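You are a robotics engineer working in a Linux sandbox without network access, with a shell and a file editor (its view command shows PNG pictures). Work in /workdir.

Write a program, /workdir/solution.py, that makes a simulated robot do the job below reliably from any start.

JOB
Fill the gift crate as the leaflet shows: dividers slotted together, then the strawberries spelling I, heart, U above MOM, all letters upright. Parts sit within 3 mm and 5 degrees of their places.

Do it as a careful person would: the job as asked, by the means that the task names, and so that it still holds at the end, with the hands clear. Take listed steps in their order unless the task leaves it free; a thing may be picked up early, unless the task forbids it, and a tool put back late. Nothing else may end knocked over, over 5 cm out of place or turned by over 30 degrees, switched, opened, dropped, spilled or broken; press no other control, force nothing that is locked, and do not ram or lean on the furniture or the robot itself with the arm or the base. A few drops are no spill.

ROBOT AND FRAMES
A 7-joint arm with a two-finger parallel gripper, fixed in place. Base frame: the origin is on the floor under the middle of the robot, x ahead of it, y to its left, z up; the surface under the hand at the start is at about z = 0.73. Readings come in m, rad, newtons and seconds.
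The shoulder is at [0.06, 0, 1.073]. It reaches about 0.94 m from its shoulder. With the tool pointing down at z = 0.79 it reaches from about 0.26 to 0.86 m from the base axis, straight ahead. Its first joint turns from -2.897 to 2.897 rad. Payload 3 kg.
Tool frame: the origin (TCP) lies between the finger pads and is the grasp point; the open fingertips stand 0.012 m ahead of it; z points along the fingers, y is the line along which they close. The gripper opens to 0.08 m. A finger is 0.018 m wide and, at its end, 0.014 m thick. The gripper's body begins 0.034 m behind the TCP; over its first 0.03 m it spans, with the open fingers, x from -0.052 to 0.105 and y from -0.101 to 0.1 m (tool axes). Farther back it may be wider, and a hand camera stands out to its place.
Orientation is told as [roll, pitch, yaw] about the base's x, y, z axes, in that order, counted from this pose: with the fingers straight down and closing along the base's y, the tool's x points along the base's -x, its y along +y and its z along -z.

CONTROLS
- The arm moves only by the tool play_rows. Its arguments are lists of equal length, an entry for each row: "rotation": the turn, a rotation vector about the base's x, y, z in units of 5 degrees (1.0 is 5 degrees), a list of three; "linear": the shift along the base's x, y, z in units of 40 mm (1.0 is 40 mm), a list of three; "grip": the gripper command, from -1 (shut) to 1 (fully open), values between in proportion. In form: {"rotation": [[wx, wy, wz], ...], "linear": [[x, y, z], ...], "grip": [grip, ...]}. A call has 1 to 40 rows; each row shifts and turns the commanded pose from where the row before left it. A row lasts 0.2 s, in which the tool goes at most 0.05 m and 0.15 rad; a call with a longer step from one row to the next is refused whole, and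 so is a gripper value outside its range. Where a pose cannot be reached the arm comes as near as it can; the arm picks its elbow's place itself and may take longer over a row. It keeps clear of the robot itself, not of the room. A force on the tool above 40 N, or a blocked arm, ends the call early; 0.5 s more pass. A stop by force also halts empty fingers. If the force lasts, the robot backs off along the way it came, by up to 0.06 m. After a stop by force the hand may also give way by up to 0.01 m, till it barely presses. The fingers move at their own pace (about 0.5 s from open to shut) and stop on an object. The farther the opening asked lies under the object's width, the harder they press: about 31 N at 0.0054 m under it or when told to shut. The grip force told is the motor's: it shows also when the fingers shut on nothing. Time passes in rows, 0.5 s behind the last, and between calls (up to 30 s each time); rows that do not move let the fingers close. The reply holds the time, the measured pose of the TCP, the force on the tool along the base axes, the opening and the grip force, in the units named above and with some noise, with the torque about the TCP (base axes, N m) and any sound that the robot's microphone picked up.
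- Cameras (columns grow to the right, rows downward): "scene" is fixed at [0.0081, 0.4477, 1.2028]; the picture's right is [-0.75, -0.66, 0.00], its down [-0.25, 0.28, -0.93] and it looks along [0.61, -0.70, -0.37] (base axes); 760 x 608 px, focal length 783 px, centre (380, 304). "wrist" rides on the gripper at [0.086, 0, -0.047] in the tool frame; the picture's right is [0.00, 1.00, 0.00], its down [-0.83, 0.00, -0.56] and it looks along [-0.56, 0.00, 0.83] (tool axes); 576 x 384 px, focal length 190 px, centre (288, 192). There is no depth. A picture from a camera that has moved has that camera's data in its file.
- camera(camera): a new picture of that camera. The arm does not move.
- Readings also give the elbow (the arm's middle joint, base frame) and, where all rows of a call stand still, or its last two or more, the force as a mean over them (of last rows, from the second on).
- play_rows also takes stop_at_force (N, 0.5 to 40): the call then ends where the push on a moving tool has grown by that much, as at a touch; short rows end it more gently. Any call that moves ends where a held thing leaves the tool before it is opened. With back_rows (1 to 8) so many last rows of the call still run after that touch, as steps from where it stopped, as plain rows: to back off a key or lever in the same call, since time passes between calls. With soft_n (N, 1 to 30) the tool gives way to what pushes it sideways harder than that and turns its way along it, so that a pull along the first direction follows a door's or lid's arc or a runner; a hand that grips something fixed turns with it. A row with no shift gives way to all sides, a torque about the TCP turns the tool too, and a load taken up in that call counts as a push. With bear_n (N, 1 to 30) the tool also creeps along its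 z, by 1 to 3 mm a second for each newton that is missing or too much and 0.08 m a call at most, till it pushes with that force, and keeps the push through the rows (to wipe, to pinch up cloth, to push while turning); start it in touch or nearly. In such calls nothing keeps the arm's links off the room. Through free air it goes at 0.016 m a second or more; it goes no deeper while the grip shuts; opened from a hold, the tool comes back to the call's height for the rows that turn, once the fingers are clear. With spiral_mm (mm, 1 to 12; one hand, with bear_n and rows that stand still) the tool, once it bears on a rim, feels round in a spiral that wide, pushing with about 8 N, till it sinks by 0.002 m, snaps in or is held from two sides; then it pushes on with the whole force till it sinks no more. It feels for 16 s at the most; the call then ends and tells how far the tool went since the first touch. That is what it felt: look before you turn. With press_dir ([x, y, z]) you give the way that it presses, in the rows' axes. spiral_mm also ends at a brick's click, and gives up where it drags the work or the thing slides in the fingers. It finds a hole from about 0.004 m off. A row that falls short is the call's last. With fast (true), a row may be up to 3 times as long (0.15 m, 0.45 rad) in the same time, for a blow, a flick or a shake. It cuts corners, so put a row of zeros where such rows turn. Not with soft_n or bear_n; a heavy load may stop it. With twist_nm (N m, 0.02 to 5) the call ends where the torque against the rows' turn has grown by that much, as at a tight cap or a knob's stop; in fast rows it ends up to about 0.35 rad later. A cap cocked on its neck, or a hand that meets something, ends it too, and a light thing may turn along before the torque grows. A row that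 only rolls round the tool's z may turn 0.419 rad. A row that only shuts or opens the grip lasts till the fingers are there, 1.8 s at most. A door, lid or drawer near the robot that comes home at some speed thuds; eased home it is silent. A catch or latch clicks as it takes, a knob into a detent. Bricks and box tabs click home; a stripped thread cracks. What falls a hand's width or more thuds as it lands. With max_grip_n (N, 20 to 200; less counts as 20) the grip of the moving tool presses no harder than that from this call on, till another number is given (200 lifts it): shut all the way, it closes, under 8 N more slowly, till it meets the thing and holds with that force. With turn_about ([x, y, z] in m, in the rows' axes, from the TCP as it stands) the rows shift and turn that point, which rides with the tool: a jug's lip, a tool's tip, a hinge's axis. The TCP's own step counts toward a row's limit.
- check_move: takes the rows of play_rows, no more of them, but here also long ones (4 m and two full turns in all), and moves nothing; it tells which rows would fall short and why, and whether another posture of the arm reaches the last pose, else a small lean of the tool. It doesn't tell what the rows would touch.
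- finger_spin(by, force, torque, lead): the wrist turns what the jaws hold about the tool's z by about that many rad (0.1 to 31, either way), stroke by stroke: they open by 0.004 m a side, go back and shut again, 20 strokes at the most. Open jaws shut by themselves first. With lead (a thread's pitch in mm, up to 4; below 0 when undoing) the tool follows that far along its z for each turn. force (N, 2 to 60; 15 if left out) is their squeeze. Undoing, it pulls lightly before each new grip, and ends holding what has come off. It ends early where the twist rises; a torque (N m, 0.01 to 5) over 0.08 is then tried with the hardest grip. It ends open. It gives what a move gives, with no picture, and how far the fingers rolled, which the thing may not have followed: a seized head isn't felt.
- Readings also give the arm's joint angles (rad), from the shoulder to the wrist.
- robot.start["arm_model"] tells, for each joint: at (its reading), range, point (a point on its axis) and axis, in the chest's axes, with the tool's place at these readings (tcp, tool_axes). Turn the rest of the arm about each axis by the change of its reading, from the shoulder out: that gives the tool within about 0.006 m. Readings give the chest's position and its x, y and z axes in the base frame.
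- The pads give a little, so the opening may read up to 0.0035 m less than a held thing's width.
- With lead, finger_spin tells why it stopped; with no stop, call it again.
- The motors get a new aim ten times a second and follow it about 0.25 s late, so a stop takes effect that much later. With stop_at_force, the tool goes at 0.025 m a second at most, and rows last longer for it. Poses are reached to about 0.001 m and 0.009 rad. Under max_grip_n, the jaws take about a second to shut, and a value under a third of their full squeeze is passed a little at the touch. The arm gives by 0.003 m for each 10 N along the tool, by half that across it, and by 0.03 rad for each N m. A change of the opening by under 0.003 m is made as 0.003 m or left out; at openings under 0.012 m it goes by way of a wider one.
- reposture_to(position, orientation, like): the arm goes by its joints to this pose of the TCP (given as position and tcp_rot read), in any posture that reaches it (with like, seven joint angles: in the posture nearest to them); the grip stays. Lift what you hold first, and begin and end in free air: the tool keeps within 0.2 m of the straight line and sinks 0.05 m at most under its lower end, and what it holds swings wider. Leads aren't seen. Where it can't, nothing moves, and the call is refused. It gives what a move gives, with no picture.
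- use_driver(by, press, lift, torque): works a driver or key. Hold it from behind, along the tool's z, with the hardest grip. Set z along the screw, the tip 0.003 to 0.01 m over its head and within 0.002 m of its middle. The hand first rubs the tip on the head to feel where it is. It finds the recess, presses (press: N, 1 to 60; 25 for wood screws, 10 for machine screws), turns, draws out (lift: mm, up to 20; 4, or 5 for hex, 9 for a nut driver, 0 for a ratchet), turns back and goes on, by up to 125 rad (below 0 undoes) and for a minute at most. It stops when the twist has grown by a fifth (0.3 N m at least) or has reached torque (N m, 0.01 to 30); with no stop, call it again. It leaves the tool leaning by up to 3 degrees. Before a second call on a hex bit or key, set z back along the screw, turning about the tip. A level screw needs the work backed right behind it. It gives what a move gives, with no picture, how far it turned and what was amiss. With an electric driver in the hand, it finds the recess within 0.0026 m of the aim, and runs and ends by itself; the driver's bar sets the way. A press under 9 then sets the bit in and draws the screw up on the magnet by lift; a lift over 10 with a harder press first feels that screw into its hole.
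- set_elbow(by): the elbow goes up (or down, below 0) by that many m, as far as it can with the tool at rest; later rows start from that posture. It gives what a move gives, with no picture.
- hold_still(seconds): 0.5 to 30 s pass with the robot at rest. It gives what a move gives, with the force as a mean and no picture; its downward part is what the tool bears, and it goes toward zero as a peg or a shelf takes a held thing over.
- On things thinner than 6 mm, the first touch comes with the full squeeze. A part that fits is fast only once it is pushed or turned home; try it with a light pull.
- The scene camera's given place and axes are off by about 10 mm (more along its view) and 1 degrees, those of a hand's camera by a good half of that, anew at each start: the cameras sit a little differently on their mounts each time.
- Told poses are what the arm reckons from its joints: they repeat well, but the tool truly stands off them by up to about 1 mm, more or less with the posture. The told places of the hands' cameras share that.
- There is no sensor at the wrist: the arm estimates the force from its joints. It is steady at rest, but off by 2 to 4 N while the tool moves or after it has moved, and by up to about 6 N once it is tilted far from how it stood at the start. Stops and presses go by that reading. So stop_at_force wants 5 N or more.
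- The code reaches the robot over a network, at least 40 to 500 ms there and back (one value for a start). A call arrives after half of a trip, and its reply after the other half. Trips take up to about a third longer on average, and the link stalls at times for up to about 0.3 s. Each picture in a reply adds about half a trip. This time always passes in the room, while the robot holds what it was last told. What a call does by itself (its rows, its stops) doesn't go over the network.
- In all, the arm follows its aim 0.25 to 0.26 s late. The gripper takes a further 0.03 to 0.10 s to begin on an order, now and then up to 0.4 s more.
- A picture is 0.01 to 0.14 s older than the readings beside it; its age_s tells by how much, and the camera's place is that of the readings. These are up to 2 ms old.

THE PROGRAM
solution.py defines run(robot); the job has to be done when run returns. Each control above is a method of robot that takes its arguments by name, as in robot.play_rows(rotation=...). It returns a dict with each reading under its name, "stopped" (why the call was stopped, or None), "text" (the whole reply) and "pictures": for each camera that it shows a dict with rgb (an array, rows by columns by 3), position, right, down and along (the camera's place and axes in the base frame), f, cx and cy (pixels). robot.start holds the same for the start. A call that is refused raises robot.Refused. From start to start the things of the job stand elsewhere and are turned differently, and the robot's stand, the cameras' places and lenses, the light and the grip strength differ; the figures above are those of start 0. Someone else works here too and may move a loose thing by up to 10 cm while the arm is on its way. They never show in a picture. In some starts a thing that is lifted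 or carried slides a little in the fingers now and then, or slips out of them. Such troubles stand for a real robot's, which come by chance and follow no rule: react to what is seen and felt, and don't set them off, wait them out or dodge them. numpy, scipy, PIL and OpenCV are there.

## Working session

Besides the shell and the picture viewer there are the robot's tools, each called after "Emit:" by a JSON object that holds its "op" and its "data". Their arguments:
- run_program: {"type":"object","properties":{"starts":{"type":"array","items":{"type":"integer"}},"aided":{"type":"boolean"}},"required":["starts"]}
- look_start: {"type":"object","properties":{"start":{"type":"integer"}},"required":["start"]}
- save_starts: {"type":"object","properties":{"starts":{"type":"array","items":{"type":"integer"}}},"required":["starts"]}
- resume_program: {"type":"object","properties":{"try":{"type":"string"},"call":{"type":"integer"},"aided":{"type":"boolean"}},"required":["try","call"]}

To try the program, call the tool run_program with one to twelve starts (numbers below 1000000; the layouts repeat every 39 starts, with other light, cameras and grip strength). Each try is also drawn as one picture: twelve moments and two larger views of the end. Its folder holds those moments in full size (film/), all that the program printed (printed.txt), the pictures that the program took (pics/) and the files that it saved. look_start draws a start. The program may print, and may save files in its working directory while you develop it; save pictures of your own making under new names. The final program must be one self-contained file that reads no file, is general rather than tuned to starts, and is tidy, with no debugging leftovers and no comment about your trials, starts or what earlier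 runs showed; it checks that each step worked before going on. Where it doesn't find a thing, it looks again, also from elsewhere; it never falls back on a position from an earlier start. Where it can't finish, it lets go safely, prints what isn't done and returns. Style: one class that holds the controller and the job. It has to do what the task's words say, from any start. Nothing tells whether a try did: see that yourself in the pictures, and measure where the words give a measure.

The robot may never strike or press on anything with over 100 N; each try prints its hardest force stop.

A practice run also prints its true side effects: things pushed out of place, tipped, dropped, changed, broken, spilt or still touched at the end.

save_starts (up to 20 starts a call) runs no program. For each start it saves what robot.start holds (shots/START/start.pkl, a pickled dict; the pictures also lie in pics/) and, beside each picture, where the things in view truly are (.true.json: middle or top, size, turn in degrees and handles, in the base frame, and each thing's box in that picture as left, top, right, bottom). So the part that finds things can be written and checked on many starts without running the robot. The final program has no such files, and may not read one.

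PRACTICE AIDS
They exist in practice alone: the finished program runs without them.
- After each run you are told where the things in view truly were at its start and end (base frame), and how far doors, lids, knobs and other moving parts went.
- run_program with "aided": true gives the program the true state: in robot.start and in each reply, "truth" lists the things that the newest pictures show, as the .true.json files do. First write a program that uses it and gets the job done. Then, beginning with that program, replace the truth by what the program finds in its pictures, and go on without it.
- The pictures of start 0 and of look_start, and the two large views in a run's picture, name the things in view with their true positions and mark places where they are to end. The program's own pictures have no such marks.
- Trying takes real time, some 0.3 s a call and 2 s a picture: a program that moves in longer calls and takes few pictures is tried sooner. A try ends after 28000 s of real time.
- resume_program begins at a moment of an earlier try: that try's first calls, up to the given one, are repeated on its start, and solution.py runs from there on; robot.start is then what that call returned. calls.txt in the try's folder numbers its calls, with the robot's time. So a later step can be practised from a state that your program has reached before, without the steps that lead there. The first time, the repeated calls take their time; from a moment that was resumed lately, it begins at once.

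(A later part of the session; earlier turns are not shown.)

View /workdir/v/a.png

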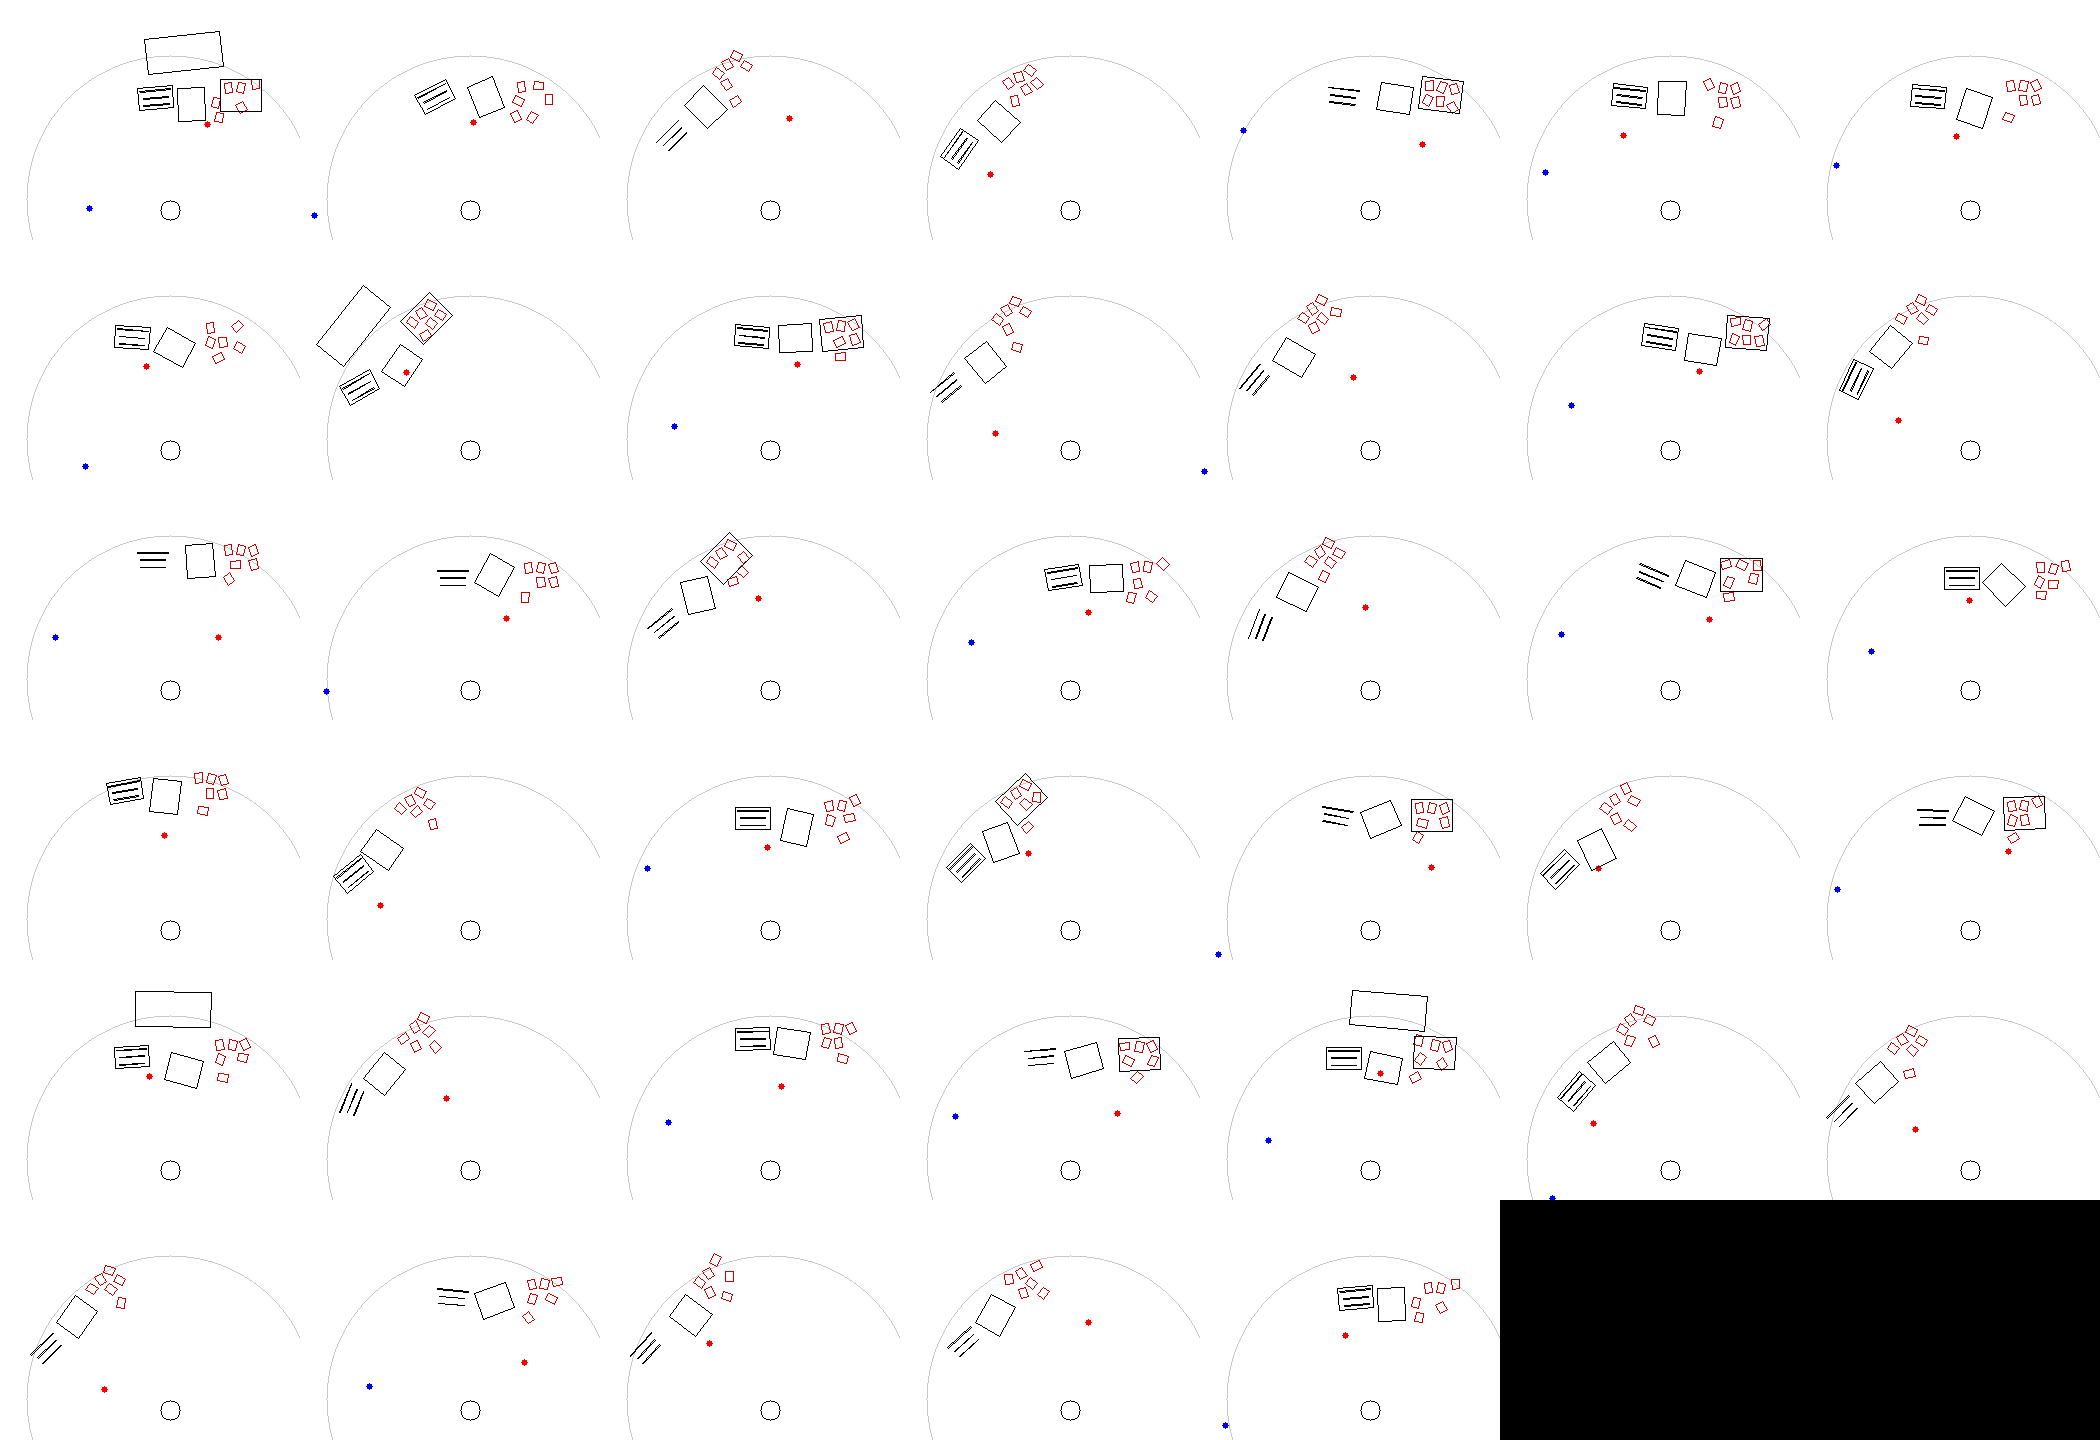

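View /workdir/runs/003_start2/pics/000_scene.png

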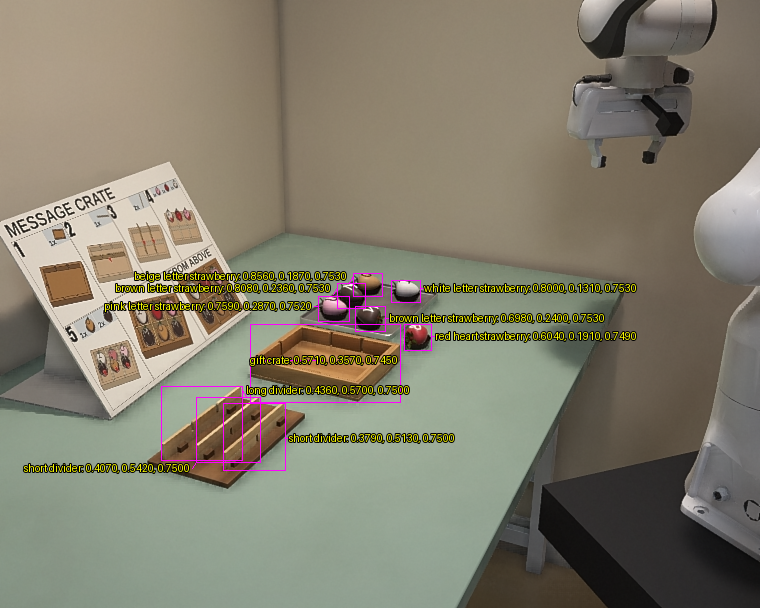

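```bash
cd /workdir; cat > base.py <<'E'
import numpy as np, pickle, time
from scipy.spatial.transform import Rotation as Rot
R0=np.diag([-1.,1,-1])
def Rz(a): return Rot.from_rotvec([0,0,a]).as_matrix()
def Ry(a): return Rot.from_rotvec([0,a,0]).as_matrix()
def Rx(a): return Rot.from_rotvec([a,0,0]).as_matrix()
class B:
    def __init__(s,robot):
        s.r=robot; s.last=robot.start; s.g=1.; s.log=[]; s.truth=robot.start.get('truth')
    def pose(s):
        return np.array(s.last['position']), Rot.from_euler('xyz',s.last['tcp_rot']).as_matrix()@R0
    def rec(s,tag,r):
        s.last=r if 'position' in r else s.last
        s.log.append((tag,r)); 
        if r.get('truth'): s.truth=r['truth']
        return r
    def go(s,p,R,g=None,v=0.04,w=0.14,hold=0,**kw):
        if g is not None: s.g=g
        p0,Ra=s.pose(); d=np.array(p)-p0; rv=Rot.from_matrix(R@Ra.T).as_rotvec()
        n=max(1,int(np.ceil(max(np.linalg.norm(d)/v,np.linalg.norm(rv)/w))))
        n=min(n,40-hold)
        r=s.r.play_rows(rotation=[list(rv/n/np.radians(5))]*n+[[0,0,0]]*hold,linear=[list(d/n/.04)]*n+[[0,0,0]]*hold,grip=[s.g]*(n+hold),**kw)
        s.rec('go',r)
        p1,R1=s.pose()
        print('go t',r['time'],'err',np.round((p1-p)*1e3,2),np.round(np.degrees(Rot.from_matrix(R1@R.T).as_rotvec()),2),'F',r['force'],'w',r['grip_width'],r['gripper_force'],r['stopped'],list(r.get('pictures',{})))
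        return r
    def cam(s,c='wrist',tag='cam'):
        return s.rec(tag,s.r.camera(camera=c))
    def save(s):
        pickle.dump(s.log,open('log.pkl','wb'))
    def find(s,n): return [t for t in s.truth if n in t['name']]
E
cat base.py > solution.py; cat >> solution.py <<'E'
def run(robot):
    b=B(robot); T=robot.start['truth']; print(T)
    f=lambda n:[t for t in T if n in t['name']]
    c=np.array(f('gift crate')[0]['centre']); 
    r=b.go([c[0],c[1],0.90],R0); print(r['text']); print(r.keys())
    r=b.cam(); print(r['text']); print(r.keys())
    for yaw,z,back in [(0,.83,0),(0,.79,0),(1.57,.83,0),(1.57,.79,0),(-1.57,.83,0),(-1.57,.79,0),(-.7,.81,0)]:
        b.go([c[0],c[1],z],Rz(yaw)@R0); b.cam()
    b.go([c[0],c[1],0.86],R0)
    c=np.array(f('divider rack')[0]['centre']); 
    for yaw,z,back in [(0,.86,0),(0,.80,0),(1.65,.83,0),(1.65,.79,0),(0,.86,0)]:
        b.go([c[0],c[1],z],Rz(yaw)@R0); b.cam()
    for t in f('straw'):
        c=t['centre']
        b.go([c[0],c[1],.83],R0); b.cam()
        b.go([c[0]+.02,c[1],.795],R0); b.cam()
    b.save()
E
```

```text
(no output)
```

Emit:
{"op": "run_program", "data": {"starts": [0], "aided": true}}

```text
start 0: the program ran to its end; ended at 57 s after 51 calls; force stops 0; side effects: none; picture: runs/004_start0/film.png
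truly, at the start (base frame, m): gift crate middle [0.587, -0.119, 0.745], turned 2.0 degrees; long divider middle [0.663, 0.081, 0.75], turned -85.0 degrees; short divider middle [0.583, 0.075, 0.75], turned -85.0 degrees; short divider middle [0.623, 0.078, 0.75], turned -85.0 degrees; white letter strawberry middle [0.514, -0.274, 0.749], turned 83.0 degrees; red heart strawberry middle [0.597, -0.255, 0.749], turned -101.0 degrees; pink letter strawberry middle [0.678, -0.325, 0.752], turned -82.0 degrees; brown letter strawberry middle [0.678, -0.395, 0.753], turned -102.0 degrees; beige letter strawberry middle [0.699, -0.477, 0.753], turned 94.0 degrees; brown letter strawberry middle [0.57, -0.396, 0.753], turned 121.0 degrees; baking tray middle [0.636, -0.395, 0.735], turned -90.0 degrees; divider rack middle [0.623, 0.078, 0.738], turned -85.0 degrees; crate leaflet middle [0.871, -0.078, 0.863], turned -84.0 degrees
truly, at the end (base frame, m): gift crate middle [0.587, -0.119, 0.745], turned 2.0 degrees; long divider middle [0.663, 0.081, 0.75], turned -85.0 degrees; short divider middle [0.583, 0.075, 0.75], turned -85.0 degrees; short divider middle [0.623, 0.078, 0.75], turned -85.0 degrees; white letter strawberry middle [0.514, -0.274, 0.749], turned 83.0 degrees; red heart strawberry middle [0.597, -0.255, 0.749], turned -101.0 degrees; pink letter strawberry middle [0.678, -0.325, 0.752], turned -82.0 degrees; brown letter strawberry middle [0.678, -0.395, 0.753], turned -102.0 degrees; beige letter strawberry middle [0.699, -0.477, 0.753], turned 94.0 degrees; brown letter strawberry middle [0.57, -0.396, 0.753], turned 121.0 degrees; baking tray middle [0.636, -0.395, 0.735], turned -90.0 degrees; crate leaflet middle [0.871, -0.078, 0.863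], turned -84.0 degrees
per_force', 'joint angles', 'elbow', "joints allow a turn about the tool's z of", 'chest position', 'chest axes', 'truth', 'pictures'])
taken
dict_keys(['stopped', 'text', 'taken', 'truth', 'pictures'])
go t 3.5 err [-0.4 -0.7  0.6] [ 0.11  0.11 -0.  ] F [0.6, -0.7, -1.0] w 0.08 0.1 None []
go t 5.2 err [ 0.2  1.1 -0.8] [-0.    0.11  0.11] F [0.7, -0.2, -0.5] w 0.08 0.1 None []
go t 9.0 err [ 0.2 -0.4  0.2] [ 0.17 -0.12 -0.23] F [1.2, 0.5, -0.3] w 0.08 0.0 None []
go t 10.7 err [-0.3 -0.1  0.2] [ 0.23 -0.17  0.17] F [0.3, -0.2, -0.1] w 0.08 0.1 None []
go t 16.3 err [ 0.4 -1.2 -5.8] [  0.11  -0.03 -27.56] F [1.3, -0.2, 0.4] w 0.08 0.1 None []
go t 17.7 err [-0.3 -0.9 33.3] [  0.08  -0.14 -27.56] F [-0.2, -0.1, 0.4] w 0.08 0.1 None []
go t 19.1 err [-0.2 -0.8 13.4] [  0.15  -0.1  -77.41] F [-0.3, 0.0, 0.4] w 0.08 0.1 None []
go t 20.7 err [ -0.2  -0.8 -36.6] [ 1.9000e-01 -5.0000e-02 -1.1751e+02] F [-0.3, 0.0, 0.4] w 0.08 0.0 None []
go t 21.7 err [ -36.2 -197.8  -36.6] [ 1.9000e-01 -5.0000e-02 -1.1751e+02] F [-0.2, 0.0, 0.4] w 0.08 0.0 None []
go t 23.2 err [ -36.2 -197.8   23.4] [ 1.9000e-01 -5.0000e-02 -1.1751e+02] F [-0.3, 0.0, 0.4] w 0.08 0.0 None []
go t 28.2 err [-0.1 -0.3 -1.2] [0.22 0.13 0.06] F [0.4, -0.3, -1.1] w 0.08 0.0 None []
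go t 29.7 err [0.4 0.  0.3] [-0.2  -0.3   0.34] F [0.6, 0.4, 0.5] w 0.08 0.0 None []
go t 33.4 err [ 0.2  0.6 -0.7] [ 0.11 -0.12 -0.63] F [2.0, -0.1, -0.3] w 0.08 0.0 None []
go t 36.7 err [ 0.1 -1.2  0.6] [ 0.29 -0.23  0.4 ] F [1.5, 1.3, -1.2] w 0.08 0.0 None []
go t 38.4 err [-0.2  0.8  0.3] [-0.11  0.52 -0.06] F [-0.7, 0.4, -1.4] w 0.08 0.1 None []
go t 40.1 err [ 0.3 -0.5 -0.2] [-0.   -0.29 -0.11] F [0.4, -0.4, -0.2] w 0.08 0.0 None []
go t 41.6 err [0.2 0.2 0. ] [-0.29  0.11 -0.11] F [0.5, -1.1, -0.1] w 0.08 0.1 None []
go t 43.5 err [-0.2  0.5  0.1] [0.29 0.29 0.4 ] F [1.3, 0.4, -0.8] w 0.08 0.1 None []
go t 45.2 err [-0.  -0.8  0.4] [ 0.   -0.23  0.11] F [0.5, 0.4, 0.2] w 0.08 0.0 None []
go t 46.9 err [-0.1  0.8 -0.7] [-0.   -0.23 -0.11] F [0.6, 0.9, -0.8] w 0.08 0.0 None []
go t 48.5 err [ 0.1 -0.2  0.6] [-0.11 -0.11 -0.23] F [-0.3, -0.9, -0.3] w 0.08 0.1 None []
go t 50.5 err [ 0.4  0.  -0.3] [ 0.34  0.23 -0.17] F [0.6, 0.0, -1.4] w 0.08 0.1 None []
go t 52.2 err [-11.6   0.4  19.9] [-0.    0.11  0.29] F [0.3, 0.0, -0.2] w 0.08 0.1 None []
go t 54.9 err [-0.1 -0.5 -0.1] [-0.29 -0.17 -0.29] F [1.3, 0.3, -1.4] w 0.08 0.1 None []
go t 56.5 err [-0.2  0.4 -0.7] [0.52 0.29 0.11] F [0.6, 0.7, -0.6] w 0.08 0.1 None []
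```

```bash
cd /workdir/runs/004_start0; ls . pics | head -70; tail -n +2 printed.txt | head -30; head -20 calls.txt; python3 -c "
import pickle
L=pickle.load(open('log.pkl','rb'))
for t,r in L:
    if t=='go': print(r['joint angles'],r[\"joints allow a turn about the tool's z of\"], r['text'].split('\n')[0][:150], [l for l in r['text'].split('\n') if 'short' in l or 'reach' in l])
"
```

```text
.:
calls.txt
film
film.png
log.pkl
pics
printed.txt
solution.py

pics:
000_scene.json
000_scene.png
000_wrist.json
000_wrist.png
002_wrist.json
002_wrist.png
004_wrist.json
004_wrist.png
007_wrist.json
007_wrist.png
009_wrist.json
009_wrist.png
012_wrist.json
012_wrist.png
015_wrist.json
015_wrist.png
017_wrist.json
017_wrist.png
019_wrist.json
019_wrist.png
023_wrist.json
023_wrist.png
025_wrist.json
025_wrist.png
028_wrist.json
028_wrist.png
030_wrist.json
030_wrist.png
033_wrist.json
033_wrist.png
035_wrist.json
035_wrist.png
038_wrist.json
038_wrist.png
040_wrist.json
040_wrist.png
042_wrist.json
042_wrist.png
045_wrist.json
045_wrist.png
047_wrist.json
047_wrist.png
049_wrist.json
049_wrist.png
052_wrist.json
052_wrist.png
054_wrist.json
054_wrist.png
056_wrist.json
056_wrist.png
059_wrist.json
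059_wrist.png
061_wrist.json
061_wrist.png
go t 1.9 err [ 0.3  0.  -0.5] [0.   0.11 0.  ] F [1.2, -0.3, 0.2] w 0.08 0.1 None []
time: 1.9
position: [0.5873, -0.119, 0.8995]
tcp_rot: [0.0, 0.002, 0.0]
force: [1.2, -0.3, 0.2]
wrist_torque: [0.06, 0.24, 0.07]
grip_width: 0.08
gripper_force: 0.1
joint angles: [0.586, 0.34, -0.805, 2.239, 0.384, 0.698, -0.489]
elbow: [0.2258, 0.0389, 1.352]
joints allow a turn about the tool's z of: [2.967, -3.316]
chest position: [0.0001, 0.0002, 1.073]
chest axes: [[1.0, 0.0001, 0.0], [-0.0001, 1.0, 0.0], [0.0, 0.0, 1.0]]
dict_keys(['stopped', 'text', 'time', 'position', 'tcp_rot', 'force', 'wrist_torque', 'grip_width', 'gripper_force', 'joint angles', 'elbow', "joints allow a turn about the tool's z of", 'chest position', 'chest axes', 'truth', 'pictures'])
taken
dict_keys(['stopped', 'text', 'taken', 'truth', 'pictures'])
go t 3.5 err [-0.4 -0.7  0.6] [ 0.11  0.11 -0.  ] F [0.6, -0.7, -1.0] w 0.08 0.1 None []
go t 5.2 err [ 0.2  1.1 -0.8] [-0.    0.11  0.11] F [0.7, -0.2, -0.5] w 0.08 0.1 None []
go t 9.0 err [ 0.2 -0.4  0.2] [ 0.17 -0.12 -0.23] F [1.2, 0.5, -0.3] w 0.08 0.0 None []
go t 10.7 err [-0.3 -0.1  0.2] [ 0.23 -0.17  0.17] F [0.3, -0.2, -0.1] w 0.08 0.1 None []
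go t 16.3 err [ 0.4 -1.2 -5.8] [  0.11  -0.03 -27.56] F [1.3, -0.2, 0.4] w 0.08 0.1 None []
go t 17.7 err [-0.3 -0.9 33.3] [  0.08  -0.14 -27.56] F [-0.2, -0.1, 0.4] w 0.08 0.1 None []
go t 19.1 err [-0.2 -0.8 13.4] [  0.15  -0.1  -77.41] F [-0.3, 0.0, 0.4] w 0.08 0.1 None []
go t 20.7 err [ -0.2  -0.8 -36.6] [ 1.9000e-01 -5.0000e-02 -1.1751e+02] F [-0.3, 0.0, 0.4] w 0.08 0.0 None []
go t 21.7 err [ -36.2 -197.8  -36.6] [ 1.9000e-01 -5.0000e-02 -1.1751e+02] F [-0.2, 0.0, 0.4] w 0.08 0.0 None []
go t 23.2 err [ -36.2 -197.8   23.4] [ 1.9000e-01 -5.0000e-02 -1.1751e+02] F [-0.3, 0.0, 0.4] w 0.08 0.0 None []
go t 28.2 err [-0.1 -0.3 -1.2] [0.22 0.13 0.06] F [0.4, -0.3, -1.1] w 0.08 0.0 None []
go t 29.7 err [0.4 0.  0.3] [-0.2  -0.3   0.34] F [0.6, 0.4, 0.5] w 0.08 0.0 None []
go t 33.4 err [ 0.2  0.6 -0.7] [ 0.11 -0.12 -0.63] F [2.0, -0.1, -0.3] w 0.08 0.0 None []
go t 36.7 err [ 0.1 -1.2  0.6] [ 0.29 -0.23  0.4 ] F [1.5, 1.3, -1.2] w 0.08 0.0 None []
1 1.9 s play_rows
2 2.2 s camera
3 3.5 s play_rows
4 3.8 s camera
5 5.2 s play_rows
6 5.5 s camera
7 9.0 s play_rows
8 9.4 s camera
9 10.7 s play_rows
10 11.1 s camera
11 16.3 s play_rows
12 16.6 s camera
13 17.7 s play_rows
14 18.0 s camera
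15 19.1 s play_rows
16 19.5 s camera
17 20.7 s play_rows
18 21.7 s play_rows
19 22.0 s camera
20 23.2 s play_rows
[0.586, 0.34, -0.805, 2.239, 0.384, 0.698, -0.489] [2.967, -3.316] time: 1.9 []
[0.463, 0.494, -0.653, 2.227, 0.552, 0.583, -0.606] [2.967, -4.189] time: 3.5 []
[0.414, 0.595, -0.579, 2.197, 0.66, 0.525, -0.675] [2.967, -4.189] time: 5.2 []
[0.152, 0.415, -0.354, 2.248, 0.293, 0.52, -1.995] [4.538, -2.618] time: 9.0 []
[0.105, 0.51, -0.293, 2.227, 0.346, 0.443, -2.04] [4.538, -2.618] time: 10.7 []
[-1.511, 1.346, 1.382, 2.135, -1.475, 1.293, -3.646] [5.76, 0.0] time: 16.3 ['out of reach, approached as far as the arm can: row 20 (row 20: joint 7 at its end (1 is at the shoulder); short by 0.001 m and 0.07 rad)']
[-1.532, 1.452, 1.428, 2.135, -1.546, 1.384, -3.641] [5.76, 0.0] time: 17.7 ['out of reach, approached as far as the arm can: row 1 (row 1: joint 7 at its end (1 is at the shoulder); short by 0.008 m and 0.122 rad)']
[-1.531, 1.452, 1.428, 2.135, -1.546, 1.384, -3.641] [5.76, 0.0] time: 19.1 ['out of reach, approached as far as the arm can: row 1 (row 1: joint 7 at its end (1 is at the shoulder); short by 0.001 m and 0.14 rad)']
[-1.531, 1.452, 1.428, 2.135, -1.546, 1.384, -3.641] [5.76, 0.0] time: 20.7 ['out of reach, approached as far as the arm can: row 1 (row 1: joint 7 at its end (1 is at the shoulder); short by 0.002 m and 0.14 rad)']
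[-1.531, 1.452, 1.428, 2.135, -1.546, 1.384, -3.641] [5.76, 0.0] time: 21.7 ['out of reach, approached as far as the arm can: row 1 (row 1: joint 7 at its end (1 is at the shoulder); short by 0.014 m and 0.14 rad)']
[-1.531, 1.452, 1.428, 2.135, -1.546, 1.384, -3.641] [5.76, 0.0] time: 23.2 ['out of reach, approached as far as the arm can: row 1 (row 1: joint 7 at its end (1 is at the shoulder); short by 0.014 m and 0.14 rad)']
[-1.087, 1.354, 1.384, 2.039, -1.454, 1.307, -0.738] [2.793, -2.793] time: 28.2 []
[-1.063, 1.391, 1.314, 2.019, -1.522, 1.262, -0.728] [2.793, -2.793] time: 29.7 []
[-1.093, 1.269, 1.412, 2.047, -1.367, 1.293, 0.911] [1.222, -4.538] time: 33.4 []
[-1.85, 1.264, 1.367, 2.171, -1.417, 1.23, 0.257] [1.745, -3.84] time: 36.7 []
[-1.754, 1.306, 1.292, 2.094, -1.468, 1.21, 0.284] [1.745, -3.84] time: 38.4 []
[-1.592, 1.306, 1.342, 1.944, -1.398, 1.262, 0.298] [1.745, -3.84] time: 40.1 []
[-1.51, 1.36, 1.285, 1.857, -1.445, 1.243, 0.298] [1.745, -3.84] time: 41.6 []
[-1.346, 1.384, 1.312, 1.489, -1.353, 1.337, 0.086] [1.92, -3.665] time: 43.5 []
[-1.262, 1.433, 1.257, 1.382, -1.37, 1.29, 0.07] [1.92, -3.665] time: 45.2 []
[-1.318, 1.414, 1.299, 1.304, -1.342, 1.351, -0.059] [2.094, -3.491] time: 46.9 []
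[-1.22, 1.468, 1.251, 1.169, -1.347, 1.318, -0.091] [2.094, -3.491] time: 48.5 []
[-1.028, 1.494, 1.234, 0.688, -1.255, 1.424, -0.375] [2.443, -3.142] time: 50.5 []
[-0.864, 1.564, 1.211, 0.408, -1.236, 1.438, -0.483] [2.618, -3.142] time: 52.2 ['out of reach, approached as far as the arm can: row 1 (row 1: the arm is stretched; short by 0.023 m and 0.0 rad)']
[-1.628, 1.187, 1.201, 1.751, -1.234, 1.159, -0.014] [3.316, -3.665] time: 54.9 []
[-1.534, 1.246, 1.138, 1.653, -1.243, 1.14, -0.031] [3.142, -3.491] time: 56.5 []
```

View /workdir/runs/004_start0/film.png

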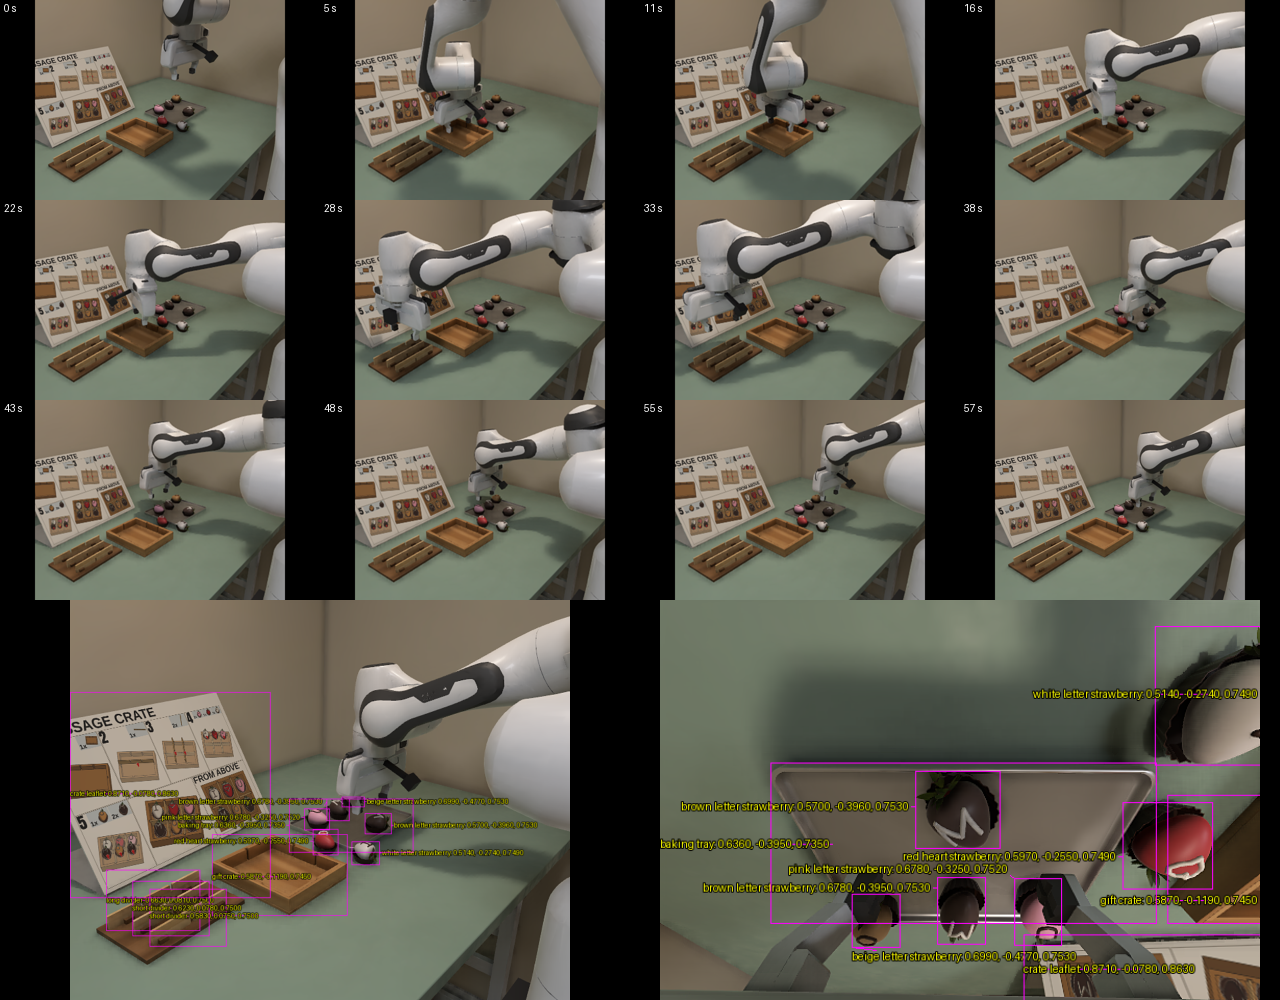

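```bash
cd /workdir; cat > mont.py <<'E'
import sys,cv2,numpy as np
out=sys.argv[1]; cols=int(sys.argv[2]); sc=float(sys.argv[3])
ims=[]
for f in sys.argv[4:]:
    im=cv2.imread(f); im=cv2.resize(im,None,fx=sc,fy=sc,interpolation=cv2.INTER_CUBIC if sc>1 else cv2.INTER_AREA)
    cv2.putText(im,f.split('/')[-1][:-4],(4,14),0,.5,(0,255,255)); ims.append(im)
h=max(i.shape[0] for i in ims); w=max(i.shape[1] for i in ims)
ims=[cv2.copyMakeBorder(i,0,h-i.shape[0],0,w-i.shape[1],0) for i in ims]
while len(ims)%cols: ims.append(ims[0]*0)
cv2.imwrite(out,np.vstack([np.hstack(ims[i:i+cols]) for i in range(0,len(ims),cols)]))
E
P=runs/004_start0/pics; python3 mont.py v/a.png 2 1.7 $P/00[479]_wrist.png $P/015_wrist.png $P/028_wrist.png $P/035_wrist.png;  python3 mont.py v/b.png 2 1.7 $P/03[38]_wrist.png $P/04[0279]_wrist.png
```

```text
(no output)
```

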